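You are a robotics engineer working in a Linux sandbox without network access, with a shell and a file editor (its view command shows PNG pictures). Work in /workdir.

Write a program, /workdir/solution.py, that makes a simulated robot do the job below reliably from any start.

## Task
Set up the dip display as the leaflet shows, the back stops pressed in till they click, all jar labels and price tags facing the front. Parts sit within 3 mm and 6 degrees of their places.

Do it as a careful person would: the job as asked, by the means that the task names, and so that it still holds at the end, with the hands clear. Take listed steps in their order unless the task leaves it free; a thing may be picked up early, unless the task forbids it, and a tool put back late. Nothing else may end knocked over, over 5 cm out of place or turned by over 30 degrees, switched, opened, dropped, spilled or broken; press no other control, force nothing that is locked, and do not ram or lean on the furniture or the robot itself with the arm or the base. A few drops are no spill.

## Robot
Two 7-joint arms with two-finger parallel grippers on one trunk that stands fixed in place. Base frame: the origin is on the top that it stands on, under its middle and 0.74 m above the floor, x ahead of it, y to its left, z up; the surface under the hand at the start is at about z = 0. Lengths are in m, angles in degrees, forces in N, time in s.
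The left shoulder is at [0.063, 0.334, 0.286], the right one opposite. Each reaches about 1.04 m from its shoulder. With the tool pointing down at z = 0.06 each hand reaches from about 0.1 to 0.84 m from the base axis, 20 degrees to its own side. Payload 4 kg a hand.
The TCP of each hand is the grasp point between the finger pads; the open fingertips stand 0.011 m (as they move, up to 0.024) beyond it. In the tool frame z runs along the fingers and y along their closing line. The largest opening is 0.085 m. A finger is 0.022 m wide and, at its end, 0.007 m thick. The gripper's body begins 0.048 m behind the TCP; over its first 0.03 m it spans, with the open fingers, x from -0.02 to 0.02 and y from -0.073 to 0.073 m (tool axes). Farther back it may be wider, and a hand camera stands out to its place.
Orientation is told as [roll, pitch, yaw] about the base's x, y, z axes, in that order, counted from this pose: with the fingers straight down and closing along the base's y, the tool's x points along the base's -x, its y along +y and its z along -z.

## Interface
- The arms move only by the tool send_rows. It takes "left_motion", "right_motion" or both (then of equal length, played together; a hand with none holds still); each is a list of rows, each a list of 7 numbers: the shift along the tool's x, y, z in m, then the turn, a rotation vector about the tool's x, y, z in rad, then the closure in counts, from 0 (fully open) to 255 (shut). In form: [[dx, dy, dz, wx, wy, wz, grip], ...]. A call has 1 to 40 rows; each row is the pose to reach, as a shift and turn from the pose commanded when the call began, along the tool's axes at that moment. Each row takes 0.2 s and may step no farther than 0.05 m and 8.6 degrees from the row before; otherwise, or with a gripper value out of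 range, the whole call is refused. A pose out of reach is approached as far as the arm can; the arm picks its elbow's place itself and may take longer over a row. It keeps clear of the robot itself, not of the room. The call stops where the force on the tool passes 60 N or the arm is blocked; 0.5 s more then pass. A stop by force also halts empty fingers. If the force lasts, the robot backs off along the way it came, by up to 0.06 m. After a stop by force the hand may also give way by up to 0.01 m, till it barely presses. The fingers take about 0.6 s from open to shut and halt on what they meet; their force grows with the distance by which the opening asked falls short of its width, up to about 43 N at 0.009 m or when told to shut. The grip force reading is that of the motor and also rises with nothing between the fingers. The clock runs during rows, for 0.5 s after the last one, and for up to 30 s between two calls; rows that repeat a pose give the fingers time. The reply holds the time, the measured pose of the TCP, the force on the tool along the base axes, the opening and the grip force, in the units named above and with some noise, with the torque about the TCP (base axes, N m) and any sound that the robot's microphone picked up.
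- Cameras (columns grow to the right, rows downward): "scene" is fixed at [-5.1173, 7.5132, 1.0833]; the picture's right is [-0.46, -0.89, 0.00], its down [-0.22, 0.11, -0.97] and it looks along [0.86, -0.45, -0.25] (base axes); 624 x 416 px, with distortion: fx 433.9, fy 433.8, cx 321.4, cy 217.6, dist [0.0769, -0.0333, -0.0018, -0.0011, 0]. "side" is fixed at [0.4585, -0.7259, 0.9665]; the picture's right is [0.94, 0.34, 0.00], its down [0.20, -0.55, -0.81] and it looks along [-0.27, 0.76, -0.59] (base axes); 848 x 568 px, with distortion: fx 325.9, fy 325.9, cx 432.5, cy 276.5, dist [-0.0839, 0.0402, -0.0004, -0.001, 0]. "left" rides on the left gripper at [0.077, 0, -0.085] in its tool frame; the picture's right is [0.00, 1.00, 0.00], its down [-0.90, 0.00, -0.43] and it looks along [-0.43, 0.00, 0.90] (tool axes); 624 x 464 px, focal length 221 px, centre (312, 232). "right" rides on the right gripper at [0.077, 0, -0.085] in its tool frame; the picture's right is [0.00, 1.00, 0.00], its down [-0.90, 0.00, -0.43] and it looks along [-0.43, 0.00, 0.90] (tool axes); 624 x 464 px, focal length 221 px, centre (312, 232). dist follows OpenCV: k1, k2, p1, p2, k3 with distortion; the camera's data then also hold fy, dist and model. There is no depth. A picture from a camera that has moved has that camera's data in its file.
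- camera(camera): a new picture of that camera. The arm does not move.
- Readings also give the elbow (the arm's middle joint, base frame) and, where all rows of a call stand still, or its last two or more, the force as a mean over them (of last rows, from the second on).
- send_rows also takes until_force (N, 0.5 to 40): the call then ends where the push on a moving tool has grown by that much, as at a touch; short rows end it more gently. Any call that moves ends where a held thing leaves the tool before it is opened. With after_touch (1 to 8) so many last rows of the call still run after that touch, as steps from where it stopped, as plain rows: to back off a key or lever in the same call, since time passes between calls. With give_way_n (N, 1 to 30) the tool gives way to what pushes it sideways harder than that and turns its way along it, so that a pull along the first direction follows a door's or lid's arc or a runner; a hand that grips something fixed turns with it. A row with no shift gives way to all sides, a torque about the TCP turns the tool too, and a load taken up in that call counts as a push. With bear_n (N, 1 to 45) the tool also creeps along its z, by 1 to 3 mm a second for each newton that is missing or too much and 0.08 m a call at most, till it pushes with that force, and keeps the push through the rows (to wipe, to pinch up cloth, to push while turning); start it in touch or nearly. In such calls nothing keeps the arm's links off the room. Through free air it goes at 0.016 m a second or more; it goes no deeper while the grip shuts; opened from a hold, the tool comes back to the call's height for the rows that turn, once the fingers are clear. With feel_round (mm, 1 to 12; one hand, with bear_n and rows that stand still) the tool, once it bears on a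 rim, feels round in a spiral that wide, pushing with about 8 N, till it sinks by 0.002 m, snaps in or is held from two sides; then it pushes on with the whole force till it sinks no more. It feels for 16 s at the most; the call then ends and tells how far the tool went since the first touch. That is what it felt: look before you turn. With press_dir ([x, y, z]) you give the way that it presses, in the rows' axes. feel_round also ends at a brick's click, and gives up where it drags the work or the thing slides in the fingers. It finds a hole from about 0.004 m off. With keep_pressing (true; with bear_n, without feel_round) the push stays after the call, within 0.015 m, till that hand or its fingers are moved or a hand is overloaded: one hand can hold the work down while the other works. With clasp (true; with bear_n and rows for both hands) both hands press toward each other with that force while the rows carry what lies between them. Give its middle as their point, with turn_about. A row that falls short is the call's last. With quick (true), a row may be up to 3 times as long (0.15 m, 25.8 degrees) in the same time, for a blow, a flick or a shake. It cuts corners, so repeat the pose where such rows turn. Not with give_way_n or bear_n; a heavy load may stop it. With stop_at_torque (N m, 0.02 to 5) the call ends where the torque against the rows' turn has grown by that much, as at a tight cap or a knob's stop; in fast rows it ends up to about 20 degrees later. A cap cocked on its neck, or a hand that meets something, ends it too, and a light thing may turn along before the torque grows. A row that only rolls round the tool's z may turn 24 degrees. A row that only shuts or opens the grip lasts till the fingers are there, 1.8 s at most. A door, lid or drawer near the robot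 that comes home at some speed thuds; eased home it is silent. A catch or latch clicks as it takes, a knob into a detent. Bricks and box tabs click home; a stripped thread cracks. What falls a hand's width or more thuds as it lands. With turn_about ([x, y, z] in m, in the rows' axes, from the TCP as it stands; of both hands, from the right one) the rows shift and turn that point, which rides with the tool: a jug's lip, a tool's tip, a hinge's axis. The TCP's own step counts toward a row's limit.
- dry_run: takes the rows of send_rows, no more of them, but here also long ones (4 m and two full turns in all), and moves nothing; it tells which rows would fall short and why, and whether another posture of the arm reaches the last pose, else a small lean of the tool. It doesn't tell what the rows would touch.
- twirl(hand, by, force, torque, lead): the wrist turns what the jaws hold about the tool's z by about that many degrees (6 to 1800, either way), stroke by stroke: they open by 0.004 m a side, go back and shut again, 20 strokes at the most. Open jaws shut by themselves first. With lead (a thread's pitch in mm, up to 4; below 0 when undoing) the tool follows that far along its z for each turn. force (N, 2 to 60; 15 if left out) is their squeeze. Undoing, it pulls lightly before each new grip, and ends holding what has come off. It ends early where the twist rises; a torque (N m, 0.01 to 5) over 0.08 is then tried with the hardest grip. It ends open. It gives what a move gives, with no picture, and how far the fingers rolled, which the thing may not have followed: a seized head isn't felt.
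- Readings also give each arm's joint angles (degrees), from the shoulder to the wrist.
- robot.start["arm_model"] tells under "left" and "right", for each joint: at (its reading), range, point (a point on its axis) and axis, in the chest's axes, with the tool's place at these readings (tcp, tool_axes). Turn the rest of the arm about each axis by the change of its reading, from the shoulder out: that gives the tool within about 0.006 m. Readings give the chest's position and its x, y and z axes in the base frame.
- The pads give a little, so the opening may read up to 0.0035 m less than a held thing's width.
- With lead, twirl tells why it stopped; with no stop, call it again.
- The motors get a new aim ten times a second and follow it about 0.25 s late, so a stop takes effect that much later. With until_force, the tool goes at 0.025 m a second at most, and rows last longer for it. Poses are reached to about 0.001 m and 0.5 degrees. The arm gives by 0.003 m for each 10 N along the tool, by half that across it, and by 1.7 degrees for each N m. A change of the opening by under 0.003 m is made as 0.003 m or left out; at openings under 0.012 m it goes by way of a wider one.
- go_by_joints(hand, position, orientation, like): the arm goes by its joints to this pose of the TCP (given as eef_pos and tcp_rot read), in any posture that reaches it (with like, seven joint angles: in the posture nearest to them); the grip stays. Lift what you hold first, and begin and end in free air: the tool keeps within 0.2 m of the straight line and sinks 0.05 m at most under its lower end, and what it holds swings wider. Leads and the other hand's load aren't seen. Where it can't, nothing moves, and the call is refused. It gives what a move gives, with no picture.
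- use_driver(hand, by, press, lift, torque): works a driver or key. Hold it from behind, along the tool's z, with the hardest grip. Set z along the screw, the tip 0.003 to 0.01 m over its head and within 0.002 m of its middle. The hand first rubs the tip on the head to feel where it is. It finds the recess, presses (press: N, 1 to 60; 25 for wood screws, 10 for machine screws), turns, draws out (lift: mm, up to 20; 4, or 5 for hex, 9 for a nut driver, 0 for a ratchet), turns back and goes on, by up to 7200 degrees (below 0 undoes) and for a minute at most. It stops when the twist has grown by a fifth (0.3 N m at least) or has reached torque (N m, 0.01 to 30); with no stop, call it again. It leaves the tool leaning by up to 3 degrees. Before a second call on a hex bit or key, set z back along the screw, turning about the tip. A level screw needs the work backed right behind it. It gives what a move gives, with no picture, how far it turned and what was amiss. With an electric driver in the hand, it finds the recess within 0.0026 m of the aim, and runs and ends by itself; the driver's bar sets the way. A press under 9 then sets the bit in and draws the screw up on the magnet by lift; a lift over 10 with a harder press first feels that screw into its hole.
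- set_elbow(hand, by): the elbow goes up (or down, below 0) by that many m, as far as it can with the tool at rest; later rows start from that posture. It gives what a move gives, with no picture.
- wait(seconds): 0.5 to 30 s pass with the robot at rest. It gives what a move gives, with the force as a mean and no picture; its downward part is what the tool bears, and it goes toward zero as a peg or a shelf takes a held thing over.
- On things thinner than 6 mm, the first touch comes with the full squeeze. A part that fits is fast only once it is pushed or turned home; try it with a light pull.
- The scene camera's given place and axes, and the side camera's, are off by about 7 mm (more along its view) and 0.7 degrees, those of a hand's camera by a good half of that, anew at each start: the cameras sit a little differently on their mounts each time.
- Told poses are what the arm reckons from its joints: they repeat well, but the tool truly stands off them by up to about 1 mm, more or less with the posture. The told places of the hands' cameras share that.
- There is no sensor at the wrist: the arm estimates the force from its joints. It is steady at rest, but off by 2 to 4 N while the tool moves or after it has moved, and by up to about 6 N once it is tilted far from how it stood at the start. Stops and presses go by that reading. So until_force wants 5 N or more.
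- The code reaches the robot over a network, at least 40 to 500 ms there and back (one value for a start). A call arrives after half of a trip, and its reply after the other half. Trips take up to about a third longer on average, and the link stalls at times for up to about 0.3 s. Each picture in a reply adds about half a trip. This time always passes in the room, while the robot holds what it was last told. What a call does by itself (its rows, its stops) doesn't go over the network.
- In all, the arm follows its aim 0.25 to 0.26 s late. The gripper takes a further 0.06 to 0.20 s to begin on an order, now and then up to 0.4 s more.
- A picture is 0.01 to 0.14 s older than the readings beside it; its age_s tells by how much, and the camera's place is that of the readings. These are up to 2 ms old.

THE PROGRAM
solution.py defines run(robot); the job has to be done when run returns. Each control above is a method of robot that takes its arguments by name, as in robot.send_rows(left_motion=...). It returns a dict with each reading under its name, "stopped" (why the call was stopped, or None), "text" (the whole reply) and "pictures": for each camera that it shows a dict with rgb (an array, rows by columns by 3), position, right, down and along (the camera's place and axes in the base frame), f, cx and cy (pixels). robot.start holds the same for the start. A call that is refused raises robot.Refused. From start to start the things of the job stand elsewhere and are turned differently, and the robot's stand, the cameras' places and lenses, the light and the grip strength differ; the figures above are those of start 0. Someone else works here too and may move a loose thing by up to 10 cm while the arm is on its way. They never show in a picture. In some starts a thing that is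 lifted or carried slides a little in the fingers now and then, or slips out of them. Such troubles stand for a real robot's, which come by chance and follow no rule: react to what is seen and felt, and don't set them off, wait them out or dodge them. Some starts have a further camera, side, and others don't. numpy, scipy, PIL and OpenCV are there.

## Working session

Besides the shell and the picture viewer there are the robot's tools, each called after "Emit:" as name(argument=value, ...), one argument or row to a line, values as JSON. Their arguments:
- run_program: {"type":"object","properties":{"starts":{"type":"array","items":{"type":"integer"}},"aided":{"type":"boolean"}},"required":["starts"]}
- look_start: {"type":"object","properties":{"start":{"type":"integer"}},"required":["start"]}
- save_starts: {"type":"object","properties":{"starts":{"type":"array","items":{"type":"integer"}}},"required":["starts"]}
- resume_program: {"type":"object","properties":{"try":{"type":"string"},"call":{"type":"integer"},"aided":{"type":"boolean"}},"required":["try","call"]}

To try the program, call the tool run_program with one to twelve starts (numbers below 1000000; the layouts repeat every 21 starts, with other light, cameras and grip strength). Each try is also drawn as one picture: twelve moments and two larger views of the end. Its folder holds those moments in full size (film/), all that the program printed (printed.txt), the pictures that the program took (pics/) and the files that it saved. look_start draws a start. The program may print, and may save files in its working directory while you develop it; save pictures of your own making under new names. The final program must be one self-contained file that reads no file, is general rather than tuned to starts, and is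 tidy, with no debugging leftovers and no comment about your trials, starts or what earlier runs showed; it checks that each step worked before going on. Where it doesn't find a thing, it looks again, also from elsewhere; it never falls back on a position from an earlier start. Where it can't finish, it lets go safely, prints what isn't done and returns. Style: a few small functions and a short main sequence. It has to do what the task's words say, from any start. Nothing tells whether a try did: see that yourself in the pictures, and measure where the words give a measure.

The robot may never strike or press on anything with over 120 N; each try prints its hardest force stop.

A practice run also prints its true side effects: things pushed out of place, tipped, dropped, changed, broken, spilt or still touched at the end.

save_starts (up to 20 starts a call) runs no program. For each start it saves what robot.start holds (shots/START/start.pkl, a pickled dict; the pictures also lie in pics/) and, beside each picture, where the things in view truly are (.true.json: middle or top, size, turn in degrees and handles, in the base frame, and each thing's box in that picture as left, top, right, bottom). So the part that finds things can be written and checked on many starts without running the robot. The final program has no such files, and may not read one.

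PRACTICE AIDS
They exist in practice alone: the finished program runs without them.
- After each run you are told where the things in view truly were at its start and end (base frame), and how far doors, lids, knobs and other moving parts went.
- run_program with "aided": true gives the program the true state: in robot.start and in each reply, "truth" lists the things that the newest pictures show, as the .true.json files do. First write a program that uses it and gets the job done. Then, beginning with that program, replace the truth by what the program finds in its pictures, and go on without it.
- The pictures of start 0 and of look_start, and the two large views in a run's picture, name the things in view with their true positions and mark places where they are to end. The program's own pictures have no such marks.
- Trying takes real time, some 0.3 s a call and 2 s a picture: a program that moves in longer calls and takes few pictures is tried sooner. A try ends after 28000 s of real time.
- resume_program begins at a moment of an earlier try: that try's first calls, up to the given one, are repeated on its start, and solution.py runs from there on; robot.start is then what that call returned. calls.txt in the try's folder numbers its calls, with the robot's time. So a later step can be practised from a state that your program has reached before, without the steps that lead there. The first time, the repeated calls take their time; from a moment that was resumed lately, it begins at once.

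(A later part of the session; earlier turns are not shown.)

```bash
cd /workdir/runs; grep -B8 -A4 "slipped" 017_start21/log.txt | cut -c1-200 | head -24; echo; grep -B7 "!! p.*slipped" 017_start28/log.txt | cut -c1-200; echo; sed -n '/install.*tag red/,$p' 017_start21/log.txt | cut -c1-190
```

```text
 = face red jar@[ 335.7 -194.9    0. ]/-0 -> None (0.0s)
 = next_move red jar@[ 335.7 -194.9    0. ]/-39 [292.7 167.6  19.8]/-0.1 -> 0.563 red jar@[ 335.7 -194.9    0. ]/-39 left grasp(w46 [ 0.  0. 83.] lean0) [292.7 167.6  19.8]/-0.1 (0.5s)
 > pick #338 t=528 left red jar@[ 335.7 -194.9    0. ]/-39 grasp(w46 [ 0.  0. 83.] lean0)
  look #343 left (pick) red jar true-est [-0.7 -0.1 -0. ] yaw -0.5 tilt 0
  = align red jar@[ 335.7 -194.9    0. ]/-39 -> [-0.7 -1.2 -0.9]/0.0 (0.0s)
  = measure red jar@[ 335.1 -196.1   -0.9]/-39 -> red jar@[ 335.  -196.1   -0.9]/-39 (0.0s)
      #345 t=540 send_rows left 10 [ 334.7 -195.8   81.4] F [0.4, 0.8, 1.0] gap 0.0564  
      #350 t=547 send_rows left  [ 335.6 -195.9  106.3] F [0.7, -0.5, 1.1] gap 0.0116 stopped in row 4 (left hand): the held thing left the tool; the commanded pose is now the measured one 
 !! pick: Lost the red jar has slipped out of the fingers
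the red jar has slipped out of the fingers
 look #356 left (peek) 
 look #360 left (peek) 
> install #360 t=557 jar yellow [ 1.5  0.  20. ]/0.0
      #361 t=560 set_elbow left 0.02779326789928882 [ 200.4 -196.9  127.8] F [2.0, -0.2, -0.8] gap 0.0851  

 > pick #478 t=845 right yellow jar@[ 344.8 -491.    -0. ]/24 grasp(w46 [ 0.  0. 83.] lean0)
  look #482 right (pick) yellow jar true-est [ 0.2 -1.   0. ] yaw 2.7 tilt 0
  = align yellow jar@[ 344.8 -491.    -0. ]/24 -> [ 0.3 -0.8  0.3]/-0.0 (0.0s)
  = measure yellow jar@[ 345.1 -491.8    0.3]/24 -> yellow jar@[ 347.4 -492.1    0.3]/24 (0.0s)
      #484 t=856 send_rows right 10 [ 344.5 -491.5   83.7] F [-0.1, -0.5, -1.8] gap 0.0563  
 > put #489 t=864 right grasp(w46 [ 0.  0. 83.] lean0) [234.3 -99.9  19.8]/0.0 [234.3 -99.9  19.8]/0.0
      #491 t=866 send_rows right  [ 344.7 -492.2  207.8] F [-0.6, 0.8, -1.5] gap 0.0 stopped in row 3 (right hand): the held thing left the tool; the commanded pose is now the measured one 
 !! put: Lost the yellow jar has slipped out of the fingers
--
  = align red jar@[ 501.  -438.1   -0. ]/78 -> [ 0.3 -0.4  0. ]/0.0 (0.0s)
  = measure red jar@[ 501.3 -438.5    0. ]/78 -> red jar@[ 501.3 -438.5    0. ]/78 (0.0s)
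      #509 t=896 send_rows right 10 [ 496.9 -441.3   81.8] F [1.3, 0.5, -0.7] gap 0.0563  
 > put #514 t=904 right grasp(w46 [-4.  4. 82.] lean20) [234.3 -31.9  19.8]/0.0 [234.3 -31.9  19.8]/0.0
      #516 t=906 send_rows right  [ 496.3 -442.3  239.4] F [0.0, -1.5, -3.9] gap 0.0287 stopped in row 4 (right hand): the held thing left the tool; the commanded pose is now the measured one 
 !! put: Trouble the right hand did not get through: stopped in row 4 (right hand): the held thing left the tool; the commanded pose is now the measured one
 > put #516 t=906 right grasp(w46 [-4.  4. 82.] lean20) [ 501.  -438.1   -0. ]/78.4 [ 501.  -438.1   -0. ]/78.4
 !! put: Lost the red jar has slipped out of the fingers

> install #518 t=778 tag red [-114.   68.    4.]/0.0
 = next_move red tag@[ 149.8 -105.     4.8]/8 [176.7 168.    4.2]/-0.0 -> 2.81 red tag@[ 149.8 -105.     4.8]/8 right grasp(w56 [ 5.  0. 52.] lean12) [176.7 168.    4.2]/-0.0 (1.5s)
 > pick #518 t=778 right red tag@[ 149.8 -105.     4.8]/8 grasp(w56 [ 5.  0. 52.] lean12)
  look #523 right (pick) red tag true-est [-0.7  1.9  0.2] yaw -0.0 tilt 0
  = align red tag@[ 149.8 -105.     4.8]/8 -> [1.4 3.7 2.7]/-0.2 (0.1s)
  = measure red tag@[ 150.8 -102.     5.9]/8 -> red tag@[ 149.6 -102.8    4.8]/8 (0.0s)
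      #525 t=788 send_rows right 10 [ 156.3 -101.8   58.1] F [-1.6, 1.4, 0.9] gap 0.0611  
 > put #530 t=795 right grasp(w56 [ 5.  0. 52.] lean12) [176.7 168.    4.2]/-0.0 [176.7 168.    4.2]/-0.0
      #534 t=803 send_rows right 12 [180.9 168.2  88.4] F [0.8, 0.8, -0.2] gap 0.0561  
  look #535 right (put) red tag* true-est [-1.3 -0.5 -1.2] yaw 0.1 tilt 0
  = align base@[290.7 100.    0.2]/-0 -> [ 0.6 -0.6  0.7]/0.1 (0.1s)
      #539 t=809 send_rows right 15 [182.1 168.1  57.5] F [-0.4, 1.3, -0.1] gap 0.0561 stopped in row 9 (right hand): touch 
 look #548 right (peek) red tag true-est [-1.   0.2  0.9] yaw -0.1 tilt 0
  = align base@[291.1  99.9  -0.2]/0 -> [-0.4  0.7 -0.1]/-0.0 (0.2s)
  = measure red tag@[176.7 168.4   4.6]/0 -> red tag@[176.4 168.3   1.5]/0 (0.0s)
 !! inspect: Trouble the red tag is 5 mm out of place
the red tag is 5 mm out of place
 = next_move red tag@[176.4 168.3   1.5]/0 [176.7 168.4   4.6]/0.1 -> 1.52 red tag@[176.4 168.3   1.5]/0 right grasp(w56 [-1.  0. 50.] lean3) [176.7 168.4   4.6]/0.1 (1.3s)
 > pick #548 t=823 right red tag@[176.4 168.3   1.5]/0 grasp(w56 [-1.  0. 50.] lean3)
      #549 t=827 set_elbow right 0.019386881796861988 [113.2 167.2 149.8] F [-1.2, 1.1, 0.3] gap 0.0851  
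  look #555 right (pick) red tag true-est [-2.1 -0.4  3.6] yaw -0.1 tilt 0
  = align red tag@[176.4 168.3   1.5]/0 -> [-0.  -0.3 -0.3]/-0.0 (0.1s)
  = measure red tag@[176.5 167.9   0.9]/0 -> red tag@[176.  167.3   4.8]/-0 (0.0s)
      #557 t=840 send_rows right 10 [180.2 167.4  50.9] F [-1.5, 0.4, 0.5] gap 0.0611  
 > put #562 t=846 right grasp(w56 [-1.  0. 50.] lean3) [176.7 168.4   4.6]/0.1 [176.7 168.4   4.6]/0.1
  look #564 right (put) red tag* true-est [-2.5 -0.9  3.6] yaw 0.2 tilt 4
  = align base@[290.8 100.   -0.1]/0 -> [-0.  -0.2  0.1]/0.0 (0.1s)
      #568 t=853 send_rows right 15 [177.1 167.9  51.7] F [1.4, -0.8, 1.7] gap 0.0561 stopped in row 9 (right hand): touch 
 look #577 right (peek) red tag true-est [-0.5 -0.2  0.4] yaw -0.1 tilt 0
  = align base@[290.7  99.9  -0.1]/0 -> [-0.1  0.4  0.1]/0.0 (0.2s)
  = measure red tag@[176.3 168.7   5.1]/0 -> red tag@[179.7 168.5   8.2]/0 (0.0s)
 !! inspect: Trouble the red tag is 6 mm out of place
the red tag is 6 mm out of place
 = next_move red tag@[179.7 168.5   8.2]/0 [176.4 168.3   4.5]/0.1 -> 1.54 red tag@[179.7 168.5   8.2]/0 right grasp(w56 [ 1.  0. 50.] lean2) [176.4 168.3   4.5]/0.1 (1.3s)
 > pick #577 t=871 right red tag@[179.7 168.5   8.2]/0 grasp(w56 [ 1.  0. 50.] lean2)
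  look #584 right (pick) red tag true-est [-1.3 -1.2 -3. ] yaw -0.2 tilt 0
  = align red tag@[179.7 168.5   8.2]/0 -> [ 0.2 -0.5 -0.4]/-0.0 (0.1s)
  = measure red tag@[180.  167.9   7.6]/0 -> red tag@[178.4 167.6   4.5]/-0 (0.0s)
      #586 t=890 send_rows right 10 [175.2 169.1  57.7] F [-0.6, 1.4, 0.8] gap 0.0611  
 > put #591 t=896 right grasp(w56 [ 1.  0. 50.] lean2) [176.4 168.3   4.5]/0.1 [176.4 168.3   4.5]/0.1
      #595 t=904 send_rows right 12 [175.8 168.2  88.6] F [-2.0, 0.8, 0.6] gap 0.0561  
  look #596 right (put) red tag* true-est [-1.8  0.7 -2.4] yaw -0.1 tilt 7
  = align base@[290.8  99.8  -0. ]/0 -> [ 0.1 -0.4  0.2]/0.1 (0.1s)
      #600 t=910 send_rows right 15 [176.5 167.8  68.7] F [-1.5, 1.0, 0.7] gap 0.0561 stopped in row 8 (right hand): touch 
  > gauge #602 t=912 right
      #603 dry left left hand would fall short: row 1, 2, 3, 4, 5, 6, 7, 8, 9, 10, 11, 12, 13 (row 1: joint 6 at its end (1 is at the shoulder); short by 0.017 m and 0.0 degrees; another pos
   > swing #603 t=912 left [ 70.4 140.1 246.3]/-117.6
      #604 t=923 go_by_joints left  [ 70.  140.5 299.9] F [1.7, -1.3, 2.5] gap 0.0561  
   look #607 left (peek) red tag true-est [-2.2 -0.2 -2.6] yaw -0.1 tilt 8
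   = hanging right -> [175.4 168.2  16. ]/0.1 (0.9s)
      #611 t=932 send_rows right 15 [174.5 168.3  68.4] F [-2.4, 0.4, 9.8] gap 0.0561  
      #615 dry left left hand would fall short: row 1, 2, 3, 4, 5, 6, 7, 8, 9, 10, 11, 12, 13, 14, 15, 16, 17, 18 (row 1: the arm would meet the other arm; short by 0.166 m and 0.0 degrees; 
 > swing #615 t=936 left [183.  668.4 340. ]/70.0
      #616 t=948 go_by_joints left  [182.6 669.  340.4] F [0.5, -3.5, -0.2] gap 0.0848  
 look #624 right (peek) red tag true-est [10.8 -0.2  3.5] yaw -0.2 tilt 41
  = align base@[290.7 100.   -0.1]/0 -> [-0.3  0.8  0.2]/-0.1 (0.2s)
  = measure red tag@[176.1 168.9   5. ]/0 -> None (0.0s)
 !! inspect: Lost the red tag is not in its place
the red tag is not in its place
 look #628 right (peek) 
 look #632 right (peek) 
> install #632 t=972 tag yellow [-114.    0.    4.]/0.0
 = next_move yellow tag@[ 161.  -176.3    5.6]/8 [176.6 100.2   4.4]/0.1 -> 3.59 yellow tag@[ 161.  -176.3    5.6]/8 left grasp(w56 [ 5.  0. 52.] lean12) [176.6 100.2   4.4]/0.1 (1.5s)
 > pick #632 t=972 left yellow tag@[ 161.  -176.3    5.6]/8 grasp(w56 [ 5.  0. 52.] lean12)
  look #643 left (pick) yellow tag true-est [-2.  -0.6 -0.6] yaw 0.2 tilt 0
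  = align yellow tag@[ 161.  -176.3    5.6]/8 -> [-0.6  0.  -1.6]/0.1 (0.1s)
  = measure yellow tag@[ 160.6 -176.     5.2]/8 -> yellow tag@[ 159.9 -176.9    1.9]/8 (0.0s)
      #645 t=1002 send_rows left 10 [ 164.8 -175.    56.4] F [0.6, -1.9, 0.3] gap 0.0607  
 > put #650 t=1008 left grasp(w56 [ 5.  0. 52.] lean12) [176.6 100.2   4.4]/0.1 [176.6 100.2   4.4]/0.1
      #651 t=1010 set_elbow left 0.017608174071981564 [ 165.4 -175.1   81.5] F [0.4, 1.5, -0.7] gap 0.0561  
      #655 t=1018 send_rows left 12 [181.8  99.3  88.5] F [0.7, -0.8, 0.5] gap 0.0561  
  look #656 left (put) yellow tag* true-est [-1.1 -0.2  0.5] yaw -0.2 tilt 0
  = align base@[290.6 100.4   0.4]/0 -> [-0.5  0.7 -1.4]/-0.2 (0.1s)
      #660 t=1024 send_rows left 15 [181.6  99.8  56.7] F [1.3, -0.6, 1.0] gap 0.0561 stopped in row 10 (left hand): touch 
 look #669 left (peek) yellow tag true-est [-0.5 -0.1  2.1] yaw 0.1 tilt 0
  = align base@[290.5  99.8  -1.2]/-0 -> [ 1.1 -1.7 -0.4]/0.3 (0.2s)
  = measure yellow tag@[177.   99.4   3.3]/0 -> yellow tag@[177.9  99.9   6.4]/0 (0.0s)
 !! inspect: Trouble the yellow tag is 4 mm out of place
the yellow tag is 4 mm out of place
 = next_move yellow tag@[177.9  99.9   6.4]/0 [177.   99.4   3.3]/0.2 -> 2.52 yellow tag@[177.9  99.9   6.4]/0 right grasp(w56 [ 1.  0. 50.] lean2) [177.   99.4   3.3]/0.2 (1.4s)
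 > pick #669 t=1038 right yellow tag@[177.9  99.9   6.4]/0 grasp(w56 [ 1.  0. 50.] lean2)
  look #679 right (pick) yellow tag true-est [-0.1  0.2 -1.3] yaw -0.1 tilt 0
  = align yellow tag@[177.9  99.9   6.4]/0 -> [-0.5  1.3  1. ]/-0.2 (0.1s)
  = measure yellow tag@[177.8 100.5   6.9]/-0 -> yellow tag@[178.7 100.6   0.8]/-0 (0.0s)
      #681 t=1065 send_rows right 10 [173.4 100.3  56.9] F [-0.9, 2.5, 0.1] gap 0.0607  
 > put #686 t=1071 right grasp(w56 [ 1.  0. 50.] lean2) [177.   99.4   3.3]/0.2 [177.   99.4   3.3]/0.2
  look #688 right (put) yellow tag* true-est [-0.2  0.  -1.5] yaw -0.3 tilt 4
  = align base@[290.9 100.   -0.1]/-0 -> [-0.2 -0.4  0.3]/0.0 (0.1s)
      #692 t=1078 send_rows right 15 [176.7  98.4  66.7] F [-0.1, 1.2, 1.7] gap 0.0561 stopped in row 6 (right hand): touch 
  > gauge #694 t=1080 right
      #695 dry left left hand would fall short: row 1, 2, 3, 4, 5, 6, 7, 8, 9, 10, 11, 12, 13, 14, 15, 16, 17, 18, 22, 23, 24, 25 (row 1: joint 6 at its end (1 is at the shoulder); short by 
      #696 dry left left hand would fall short: row 1, 2, 3, 4, 5, 6, 7, 8, 9, 10, 11, 12, 13, 14, 15, 16, 17 (row 1: joint 6 at its end (1 is at the shoulder); short by 0.009 m and 0.0 degr
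   > swing #696 t=1080 left [ 71.1 125.9 245.3]/117.6
      #697 t=1092 go_by_joints left  [ 70.5 125.9 300.5] F [2.1, 0.5, 0.0] gap 0.0848  
   look #699 left (peek) yellow tag true-est [ 0.   0.2 -1.7] yaw -0.3 tilt 5
   = hanging right -> [175.2  97.7  35. ]/0.3 (0.8s)
      #703 t=1100 send_rows right 15 [176.   99.9  56.9] F [-0.6, 0.6, 0.6] gap 0.0561 stopped in row 9 (right hand): touch 
 look #714 left (peek) yellow tag true-est [-0.7  0.9  1.5] yaw -0.2 tilt 0
  = align base@[290.6  99.8  -0.1]/0 -> [ 0.6 -0.8 -1.5]/0.1 (0.2s)
  = measure yellow tag@[177.   98.8   2.5]/0 -> yellow tag@[178.   99.2   5.7]/0 (0.0s)
 !! inspect: Trouble the yellow tag is 4 mm out of place
the yellow tag is 4 mm out of place
 = next_move yellow tag@[178.   99.2   5.7]/0 [176.8  99.4   3. ]/0.1 -> 2.51 yellow tag@[178.   99.2   5.7]/0 right grasp(w56 [ 1.  0. 50.] lean2) [176.8  99.4   3. ]/0.1 (1.5s)
 > pick #714 t=1119 right yellow tag@[178.   99.2   5.7]/0 grasp(w56 [ 1.  0. 50.] lean2)
  look #723 right (pick) yellow tag true-est [-0.5  0.9 -0.7] yaw -0.3 tilt 0
  = align yellow tag@[178.   99.2   5.7]/0 -> [-0.1  0.9  1.6]/-0.1 (0.1s)
  = measure yellow tag@[177.9  99.7   6.9]/0 -> yellow tag@[178.5  99.6   2.1]/0 (0.0s)
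      #725 t=1145 send_rows right 10 [176.3  99.   57.1] F [-1.1, 1.8, 0.7] gap 0.0607  
 > put #730 t=1152 right grasp(w56 [ 1.  0. 50.] lean2) [176.8  99.4   3. ]/0.1 [176.8  99.4   3. ]/0.1
  look #732 right (put) yellow tag* true-est [-0.9 -0.1 -1.7] yaw -0.3 tilt 3
  = align base@[290.8  99.9   0.2]/0 -> [-0.   0.1 -0. ]/0.0 (0.1s)
      #736 t=1159 send_rows right 15 [178.2  99.7  56.7] F [1.1, 0.6, 0.7] gap 0.0561 stopped in row 9 (right hand): touch 
 look #744 right (peek) yellow tag true-est [-0.7  0.5  2.2] yaw -0.2 tilt 0
  = align base@[290.6 100.1  -0.1]/0 -> [ 0.2  0.5 -0.1]/-0.2 (0.1s)
  = measure yellow tag@[177.   99.4   2.8]/-0 -> yellow tag@[178.2  99.6   0.9]/-0 (0.0s)
 !! inspect: Trouble the yellow tag is 3 mm out of place
the yellow tag is 3 mm out of place
 = next_move yellow tag@[178.2  99.6   0.9]/-0 [176.8  99.8   3.9]/-0.2 -> 1.52 yellow tag@[178.2  99.6   0.9]/-0 right grasp(w56 [ 1.  0. 50.] lean2) [176.8  99.8   3.9]/-0.2 (1.7s)
 > pick #744 t=1168 right yellow tag@[178.2  99.6   0.9]/-0 grasp(w56 [ 1.  0. 50.] lean2)
  look #749 right (pick) yellow tag true-est [-0.5  0.4  4.2] yaw 0.2 tilt 0
  = align yellow tag@[178.2  99.6   0.9]/-0 -> [ 1.1 -0.6  0.3]/0.2 (0.2s)
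  = measure yellow tag@[178.   99.5   1. ]/0 -> yellow tag@[178.7  99.7   2.1]/0 (0.0s)
      #751 t=1178 send_rows right 10 [173.6  99.   50.6] F [-1.4, 1.4, -1.5] gap 0.0611  
 > put #756 t=1184 right grasp(w56 [ 1.  0. 50.] lean2) [176.8  99.8   3.9]/-0.2 [176.8  99.8   3.9]/-0.2
      #760 t=1191 send_rows right 12 [179.1  99.2  85.9] F [-1.8, 2.0, -0.4] gap 0.0561  
  look #761 right (put) yellow tag* true-est [ 0.6 -0.4  3.9] yaw 0.1 tilt 5
  = align base@[290.5  99.9  -0. ]/0 -> [ 1.8  0.5 -0.1]/-0.0 (0.2s)
      #765 t=1197 send_rows right 15 [178.9  99.7  51.9] F [0.3, 0.6, 1.5] gap 0.0561 stopped in row 9 (right hand): touch 
 look #773 right (peek) yellow tag true-est [-1.8  0.1  1.2] yaw 0.2 tilt 0
  = align base@[290.9  99.9  -0.1]/0 -> [ 3.2  0.9 -1.4]/-0.2 (0.1s)
  = measure yellow tag@[179.4  99.9   3.8]/-0 -> yellow tag@[180.   99.7   4.8]/-0 (0.0s)
 = inspect yellow tag@[177.8 100.    3.8]/-0 -> 0.00258 (0.2s)
> install #773 t=1206 tag green [-114.  -68.    4.]/0.0
 = next_move green tag@[ 170.9 -250.3    5.4]/8 [178.   32.    3.7]/-0.1 -> 3.94 green tag@[ 170.9 -250.3    5.4]/8 left grasp(w56 [ 2.  0. 52.] lean2) [177.9  32.    8.7]/-0.1 (2.6s)
 > pick #773 t=1206 left green tag@[ 170.9 -250.3    5.4]/8 grasp(w56 [ 2.  0. 52.] lean2)
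      #778 t=1220 set_elbow left 0.015584225569401533 [182.9 668.1 340.8] F [2.2, -1.8, -0.1] gap 0.0848  
  look #785 left (pick) green tag true-est [-0.9 -0.8 -0.4] yaw 0.1 tilt 0
  = align green tag@[ 170.9 -250.3    5.4]/8 -> [-0.6 -0.5 -0.5]/-0.1 (0.1s)
  = measure green tag@[ 170.  -251.1    4.1]/8 -> green tag@[ 169.7 -251.     4.2]/8 (0.0s)
      #787 t=1238 send_rows left 10 [ 172.8 -250.5   55.8] F [1.2, -1.6, 1.7] gap 0.0607  
 > put #792 t=1245 left grasp(w56 [ 2.  0. 52.] lean2) [177.9  32.    8.7]/-0.1 [178.   32.    3.7]/-0.1
      #796 t=1256 send_rows left 12 [180.   32.2  88. ] F [0.4, -0.6, 2.1] gap 0.0561  
  look #797 left (put) green tag* true-est [-0.6 -0.3  1.4] yaw -0.1 tilt 1
  = align base@[291.4  99.6   0.8]/-0 -> [ 5.3 -0.1  0.3]/0.2 (0.1s)
      #801 t=1262 send_rows left 15 [182.3  32.4  66.1] F [0.5, -1.8, 2.6] gap 0.0561 stopped in row 6 (left hand): touch 
  > gauge #803 t=1264 left
   look #808 right (peek) green tag true-est [-0.6  0.2  1.2] yaw -0.1 tilt 0
   = hanging left -> [205.3  31.8  16.9]/0.1 (0.9s)
      #812 t=1278 send_rows left 15 [179.2  32.1  82.1] F [0.8, -2.6, -0.2] gap 0.0561  
 look #823 left (peek) green tag true-est [-41.5  -8.1 -19.1] yaw -0.1 tilt 90
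  = align base@[290.5  99.4  -0.4]/0 -> [10.1  0.9  3.7]/0.2 (0.1s)
  = measure green tag@[182.5  33.1   5.3]/0 -> green tag@[182.5  32.8   5. ]/0 (0.0s)
 = inspect green tag@[179.6  32.2   3.2]/0 -> 0.000701 (0.2s)
> install #823 t=1295 flag None [80.  0.  5.]/0.0
 = next_move flag@[ 241.2 -291.8    4. ]/98 [366.5  99.9   5.4]/0.3 -> 0.617 flag@[ 241.2 -291.8    4. ]/98 left grasp(w4 [  0.   0. 145.] lean0) [366.5  99.9   5.4]/0.3 (0.2s)
 > pick #823 t=1295 left flag@[ 241.2 -291.8    4. ]/98 grasp(w4 [  0.   0. 145.] lean0)
  look #828 left (pick) flag true-est [-0.3 -0.2  1.5] yaw 0.2 tilt 2
  = align flag@[ 241.2 -291.8    4. ]/98 -> [ 1.   1.3 -0.6]/0.1 (0.1s)
  = measure flag@[ 242.6 -290.2    5.4]/98 -> flag@[ 242.8 -292.4    6.9]/97 (0.1s)
      #830 t=1305 send_rows left 10 [ 241.6 -290.3  149.5] F [0.4, -1.7, -0.1] gap 0.0158  
 > put #835 t=1311 left grasp(w4 [  0.   0. 145.] lean0) [366.5  99.9   5.4]/0.3 [366.5  99.9   5.4]/0.3
      #839 t=1320 send_rows left 12 [367.4  98.9 209.7] F [2.2, -2.4, 2.4] gap 0.005  
  look #840 left (put) flag* true-est [-0.   1.5 -0.1] yaw -0.4 tilt 0
  = align base@[288.6  99.5   0.8]/0 -> [25.7  4.8  3.4]/-0.6 (0.2s)
      #844 t=1327 send_rows left 15 [364.8  96.4 164.8] F [2.5, -1.4, 1.2] gap 0.005 stopped in row 12 (left hand): touch 
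  > gauge #846 t=1329 left
   > swing #846 t=1329 right [271.6  95.9 351. ]/180.0
      #847 t=1340 go_by_joints right  [271.3  95.9 350.9] F [-1.6, 0.9, 0.3] gap 0.0851  
   look #849 right (peek) flag true-est [-0.   1.9  0. ] yaw 0.2 tilt 0; yellow jar true-est [-1.1  1.7 -5.1] yaw 0.3 tilt 0; green jar true-est [-4.8 -0.2 -4.9] yaw 0.3 tilt 0; red jar true
   = hanging left -> [364.3  92.5  70.9]/-0.2 (1.2s)
      #853 t=1349 send_rows left 15 [364.2 100.8 164.9] F [1.1, -0.5, 2.2] gap 0.005 stopped in row 13 (left hand): touch 
      #858 t=1354 send_rows left 15 [364.3 102.3 164.8] F [2.4, 0.1, 0.7] gap 0.005 stopped in row 4 (left hand): touch 
      #863 t=1360 send_rows left 15 [364.6  97.6 164.9] F [0.8, -0.4, 2.0] gap 0.005 stopped in row 4 (left hand): touch 
      #868 t=1366 send_rows left 15 [366.5  99.9 164.8] F [0.1, -1.7, 0.1] gap 0.005 stopped in row 4 (left hand): touch 
      #873 t=1371 send_rows left 15 [362.8  99.6 164.7] F [1.9, -0.9, 1.0] gap 0.005 stopped in row 4 (left hand): touch 
  > gauge #875 t=1373 left
   look #877 right (peek) flag true-est [-0.3  5.9 -2.8] yaw -0.4 tilt 0; yellow jar true-est [-1.1  1.7 -5.1] yaw 0.3 tilt 0; green jar true-est [-4.8 -0.2 -4.9] yaw 0.3 tilt 0; red jar tru
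   = hanging left -> [364.4  92.6  72.8]/-0.6 (1.3s)
      #881 t=1383 send_rows left 15 [363.9  96.7 164.6] F [0.3, -3.0, 1.8] gap 0.005 stopped in row 12 (left hand): touch 
      #886 t=1389 send_rows left 15 [365.9  99.3 164.7] F [1.2, -0.5, 2.9] gap 0.005 stopped in row 4 (left hand): touch 
      #891 t=1394 send_rows left 15 [362.5  95.3 164.4] F [0.6, -1.9, 0.9] gap 0.005 stopped in row 4 (left hand): touch 
      #896 t=1400 send_rows left 15 [365.6  95.4 164.3] F [0.2, -0.8, 2.3] gap 0.005 stopped in row 4 (left hand): touch 
      #901 t=1405 send_rows left 15 [362.8  98.1 164.5] F [0.4, -1.5, -0.9] gap 0.005 stopped in row 4 (left hand): touch 
  > gauge #903 t=1407 left
   look #905 right (peek) flag true-est [ 0.2  6.4 -8.1] yaw 0.2 tilt 3; yellow jar true-est [-1.1  1.7 -5.1] yaw 0.3 tilt 0; green jar true-est [-4.8 -0.2 -4.9] yaw 0.3 tilt 0; red jar true
   = hanging left -> [363.9  98.7  72.4]/-0.2 (1.3s)
 !! put: Trouble the flag does not go in
 > put #905 t=1408 left grasp(w4 [  0.   0. 145.] lean0) [ 241.2 -291.8    4. ]/97.8 [ 241.2 -291.8    4. ]/97.8
  > swing #905 t=1408 right [ 183.  -668.2  340. ]/-70.0
      #906 t=1419 go_by_joints right  [ 182.4 -667.9  340.2] F [-1.2, 1.6, -1.5] gap 0.0851  
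      #911 t=1429 send_rows left 12 [ 240.4 -291.8  196.2] F [0.3, -1.4, -0.3] gap 0.005  
  look #912 left (put) flag* true-est [ -3.6  -0.2 -12.1] yaw 0.2 tilt 3; yellow jar true-est [-1.1  1.7 -5.1] yaw 0.3 tilt 0; green jar true-est [-4.8 -0.2 -4.9] yaw 0.3 tilt 0; red jar tru
  = align board@[ 197.1 -180.4   -0.1]/8 -> [ 0.5 -1.   1.7]/-0.1 (0.1s)
      #916 t=1435 send_rows left 15 [ 242.  -294.5  162.4] F [1.7, -1.0, 1.5] gap 0.005 stopped in row 11 (left hand): touch 
  > gauge #918 t=1437 left
   look #922 right (peek) flag true-est [ -4.1  -0.7 -11.3] yaw -0.4 tilt 3; yellow jar true-est [-1.1  1.7 -5.1] yaw 0.3 tilt 0; green jar true-est [-4.8 -0.2 -4.9] yaw 0.3 tilt 0; red jar 
   = hanging left -> [ 239.8 -292.9   67.7]/97.4 (1.3s)
      #926 t=1450 send_rows left 15 [ 241.4 -294.5  162.5] F [1.2, -2.0, 2.2] gap 0.005 stopped in row 11 (left hand): touch 
      #931 t=1455 send_rows left 15 [ 239.4 -295.2  162.4] F [0.4, 0.2, 1.1] gap 0.005 stopped in row 5 (left hand): touch 
      #936 t=1461 send_rows left 15 [ 242.6 -293.6  162.4] F [3.1, -0.7, 0.5] gap 0.005 stopped in row 5 (left hand): touch 
      #941 t=1467 send_rows left 15 [ 240.7 -291.8  162.4] F [1.1, -0.5, -0.8] gap 0.005 stopped in row 5 (left hand): touch 
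      #946 t=1473 send_rows left 15 [ 241.8 -296.3  162.3] F [1.0, -1.5, 0.6] gap 0.005 stopped in row 5 (left hand): touch 
  > gauge #948 t=1474 left
   look #950 right (peek) flag true-est [ -2.9  -0.5 -16.2] yaw -0.5 tilt 2; yellow jar true-est [-1.1  1.7 -5.1] yaw 0.3 tilt 0; green jar true-est [-4.8 -0.2 -4.9] yaw 0.3 tilt 0; red jar 
   = hanging left -> [ 238.2 -293.6   66.2]/97.5 (1.2s)
      #954 t=1484 send_rows left 15 [ 233.8 -295.3  162.4] F [0.4, -0.9, 1.5] gap 0.005 stopped in row 9 (left hand): touch 
      #959 t=1490 send_rows left 15 [ 231.2 -293.1  162.3] F [0.9, -1.2, 1.1] gap 0.005 stopped in row 5 (left hand): touch 
      #964 t=1495 send_rows left 15 [ 235.9 -297.   162.3] F [1.6, -3.3, 1.2] gap 0.005 stopped in row 5 (left hand): touch 
      #969 t=1501 send_rows left 15 [ 235.3 -292.2  160.8] F [1.3, -0.2, -1.5] gap 0.005 stopped in row 5 (left hand): touch 
      #974 t=1507 send_rows left 15 [ 232.1 -297.8  162.2] F [0.7, -3.1, 0.8] gap 0.005 stopped in row 5 (left hand): touch 
  > gauge #976 t=1509 left
   look #981 right (peek) flag true-est [ -5.8  -0.9 -19.3] yaw -0.4 tilt 3; yellow jar true-est [-1.1  1.7 -5.1] yaw 0.3 tilt 0; green jar true-est [-4.8 -0.2 -4.9] yaw 0.3 tilt 0; red jar 
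   = hanging left -> [ 240.5 -292.7   62.8]/97.4 (1.1s)
 !! put: Trouble the flag does not go in
the flag does not go in
!! install: Trouble the flag does not go in
Not done: the flag does not go in
END t=1518 cpu=94 calls=981
```

```bash
cd /workdir/runs && for d in 00[6-9]* 01*; do [ -f $d/log.txt ] && echo "$d: $(grep -oE '[a-z]+\* true-est \[[^]]*\] yaw [-0-9.]+ tilt [0-9]+' $d/log.txt | sed -E 's/\* true-est//; s/ +/ /g' | awk '{gsub(/[][]/,""); z=$4; if (z<-20 && ($3>30||$3<-30||$2>30||$2<-30)) printf "%s:? ",substr($1,1,3); else printf "%s:%.0f/%d/%.0f ",substr($1,1,3),z,$8,$6}')"; done; grep -B3 -A12 "jar green" 017_start27/log.txt | cut -c1-170 | head -40
```

```text
009_start21: 
009_start39: 
010_start21: div:-0/0/-90 div:0/1/-90 
010_start23: div:-0/0/-90 div:0/0/90 div:-0/0/-90 div:-1/0/-90 div:-0/0/-90 div:0/0/-90 div:-1/0/-90 div:-2/0/-90 sto:2/0/-0 sto:1/1/0 
012_start21: div:0/0/0 
012_start22: div:-0/0/1 div:1/0/0 div:-0/0/-0 div:-0/0/0 div:0/0/-0 div:-0/0/0 div:-0/0/-0 div:-0/0/-0 sto:-0/0/-0 sto:0/0/0 sto:0/0/-0 sto:1/0/-0 
012_start23: div:-0/0/0 div:1/0/0 div:-0/0/0 div:0/0/0 div:0/0/0 div:0/0/0 div:-2/0/0 div:-8/1/0 
012_start26: div:0/0/0 div:1/0/0 div:0/0/0 div:1/0/0 div:0/0/0 div:2/0/0 div:0/0/0 div:0/0/-0 sto:0/0/0 sto:1/1/0 sto:2/0/9 sto:-20/0/-0 sto:2/0/10 sto:? fen:0/1/1 fen:0/1/0 
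012_start28: div:-1/0/0 
013_start21: div:1/0/-0 div:0/0/0 div:-0/0/0 div:-4/0/-0 
013_start23: div:0/0/0 div:-0/0/-0 div:1/0/0 div:-0/0/-0 sto:0/0/0 sto:? 
013_start26: div:0/0/0 div:-0/0/-0 div:0/0/-0 div:-1/1/-0 sto:-1/1/0 sto:? sto:? fen:-0/1/0 jar:1/0/-0 jar:1/0/-1 jar:2/1/-132 jar:4/1/-2 jar:4/2/-2 jar:3/1/-2 
013_start28: div:-0/0/0 div:-6/0/-0 
016_start21: div:-6/0/0 div:-2/0/0 div:-4/0/-0 div:1/0/-0 sto:-2/3/-0 sto:? sto:? fen:-4/4/-0 
016_start22: div:-0/0/0 div:-1/0/0 div:-0/0/0 div:-1/0/-0 sto:? sto:2/0/0 sto:-3/7/-0 fen:-4/0/0 jar:1/0/-1 jar:1/0/1 jar:2/0/-1 jar:2/2/4 jar:0/0/-1 jar:-0/0/0 
016_start23: div:-1/0/-0 div:0/1/-0 div:1/0/0 div:-7/0/-0 sto:-0/0/0 sto:? sto:? fen:0/1/-0 jar:2/0/-0 jar:3/0/1 jar:1/1/-1 jar:1/1/-1 jar:1/1/-0 
016_start28: div:-1/0/-0 div:-0/0/-0 div:1/1/-0 div:-0/0/-0 sto:0/1/-0 sto:-1/0/0 sto:? fen:-8/0/-0 jar:0/0/-0 
017_start21: div:0/0/-0 div:1/0/-0 div:1/0/0 div:1/0/-0 sto:-1/2/0 sto:? sto:? fen:1/0/-0 jar:1/1/0 jar:2/0/0 jar:1/1/-1 jar:-2/0/-1 jar:-2/0/-1 tag:-1/0/0 tag:4/4/0 tag:-2/7/-0 tag:0/0/-0 tag:-2/4/-0 tag:-2/3/-0 tag:4/5/0 tag:1/1/-0 fla:-0/0/-0 fla:-12/3/0 
017_start22: div:-0/0/0 div:0/0/0 div:0/0/0 div:0/0/-0 sto:? sto:0/1/-0 sto:? fen:0/0/0 fen:-4/1/0 jar:0/0/-1 jar:1/0/0 jar:2/0/2 jar:2/0/-2 jar:1/0/-3 jar:0/0/1 tag:1/0/0 tag:2/0/0 
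017_start24: div:0/0/0 div:1/0/-0 div:-3/1/0 div:-24/1/-0 sto:-1/0/0 sto:? sto:? fen:1/0/0 fen:-2/0/0 jar:1/1/1 jar:1/0/1 jar:1/0/-0 jar:1/0/1 jar:1/0/1 jar:1/0/1 tag:-2/0/-0 tag:-0/1/0 tag:4/5/-0 tag:4/5/-0 tag:4/4/-0 tag:-0/6/-0 
017_start25: div:1/0/-0 div:0/0/0 div:0/0/0 div:-0/0/0 sto:1/0/0 sto:? sto:1/0/0 fen:0/0/0 jar:2/1/-2 jar:0/0/-3 jar:2/0/-1 jar:1/0/1 jar:2/0/-1 jar:2/0/-0 tag:0/0/-0 tag:-0/0/-0 tag:6/3/0 tag:-0/7/-0 
017_start27: div:1/0/-0 div:1/0/0 div:1/0/-0 div:0/0/0 sto:0/0/0 sto:? sto:? fen:-0/0/-0 fen:-2/0/-0 jar:1/0/-0 jar:1/0/1 jar:-1/0/-7 jar:1/0/-0 jar:2/0/-1 jar:1/0/-1 tag:-0/0/0 tag:0/0/-0 tag:-3/1/1 tag:6/6/0 tag:-1/6/0 fla:-0/0/0 
017_start28: div:-0/0/-0 div:-0/1/-0 div:0/0/-0 div:-6/0/0 sto:? sto:-0/0/-0 sto:? fen:0/0/-0 jar:-0/0/-1 jar:1/0/1 jar:1/0/-1 jar:1/0/1 tag:-1/1/-0 tag:0/0/0 tag:1/0/-1 fla:-0/0/-0 
  = align base@[289.1 200.2  -0.6]/-0 -> [-0.1 -0.5  0.4]/0.1 (0.2s)
  = measure yellow jar@[290.3 199.9  19.4]/-0 -> yellow jar@[291.  199.8  19.4]/-0 (0.0s)
 = inspect yellow jar@[290.6 200.1  19.4]/-0 -> 0.000756 (0.2s)
> install #416 t=666 jar green [  1.5 -68.   20. ]/0.0
 = face green jar@[333.1  -4.7  -0. ]/-1 -> None (0.0s)
 = next_move green jar@[333.1  -4.7  -0. ]/57 [290.3 131.9  19.3]/-0.0 -> 0.112 green jar@[333.1  -4.7  -0. ]/57 left grasp(w46 [ 0.  0. 83.] lean0) [290.3 131.9  19.3]/-
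 > pick #416 t=666 left green jar@[333.1  -4.7  -0. ]/57 grasp(w46 [ 0.  0. 83.] lean0)
  look #420 left (pick) green jar true-est [ 0.9 -1.3  0. ] yaw -1.6 tilt 0
  = align green jar@[333.1  -4.7  -0. ]/57 -> [-0.5 -1.2 -1.4]/0.0 (0.0s)
  = measure green jar@[332.6  -5.9  -1.4]/57 -> green jar@[332.6  -5.9  -1.4]/57 (0.0s)
      #422 t=674 send_rows left 10 [332.2  -6.1  81.5] F [-2.7, 0.3, -1.2] gap 0.0568  
 > put #427 t=681 left grasp(w46 [ 0.  0. 83.] lean0) [290.3 131.9  19.3]/-0.0 [290.3 131.9  19.3]/-0.0
      #431 t=688 send_rows left 12 [290.2 131.8 174.7] F [-1.9, 1.3, -3.5] gap 0.0452  
  look #432 left (put) green jar* true-est [ 0.7 -0.6 -0.8] yaw -6.9 tilt 0
  = align base@[288.8 200.   -0.6]/-0 -> [-0.3  0.9  0.6]/-0.0 (0.2s)
      #436 t=696 send_rows left 15 [290.  132.8 102.9] F [-1.7, 1.0, -2.0] gap 0.0452 stopped in row 18 (left hand): touch 
--
  = align base@[289.9 200.   -0.1]/-0 -> [ 0.2 -0.4 -0.3]/0.0 (0.2s)
  = measure yellow jar@[234.6 199.7  20.1]/0 -> yellow jar@[234.5 199.3  20.1]/0 (0.0s)
 = inspect yellow jar@[234.5 200.   20.2]/-0 -> 0.00036 (0.2s)
> install #506 t=810 jar green [-55.5 -68.   20. ]/0.0
 = face green jar@[506.9 -73.9  -0. ]/1 -> None (0.0s)
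 = next_move green jar@[506.9 -73.9  -0. ]/-25 [234.6 131.7  19.9]/0.0 -> 1.71 green jar@[506.9 -73.9  -0. ]/-25 right grasp(w46 [-5. -3. 82.] lean20) [234.6 131.7  19.9]
 > pick #506 t=810 right green jar@[506.9 -73.9  -0. ]/-25 grasp(w46 [-5. -3. 82.] lean20)
  look #510 right (pick) green jar true-est [ 1.1 -2.1  0. ] yaw 0.0 tilt 0
  = align green jar@[506.9 -73.9  -0. ]/-25 -> [ 1.5 -2.1 -0.8]/0.0 (0.0s)
  = measure green jar@[508.3 -76.1  -0.8]/-25 -> green jar@[508.4 -76.1  -0.8]/-25 (0.0s)
      #512 t=820 send_rows right 10 [503.2 -76.3  81.1] F [-0.2, -0.3, 1.0] gap 0.0563  
 > put #517 t=827 right grasp(w46 [-5. -3. 82.] lean20) [234.6 131.7  19.9]/0.0 [234.6 131.7  19.9]/0.0
      #521 t=836 send_rows right 12 [230.3 128.6 169.8] F [1.1, 0.1, -1.9] gap 0.0455  
  look #522 right (put) green jar* true-est [0.8 0.4 1. ] yaw -1.0 tilt 0
  = align base@[290.  199.8  -0.1]/0 -> [-0.7  0.2  0.3]/-0.0 (0.2s)
      #526 t=844 send_rows right 15 [228.3 129.2 100.8] F [0.4, -0.5, -2.9] gap 0.0455 stopped in row 17 (right hand): touch 
```

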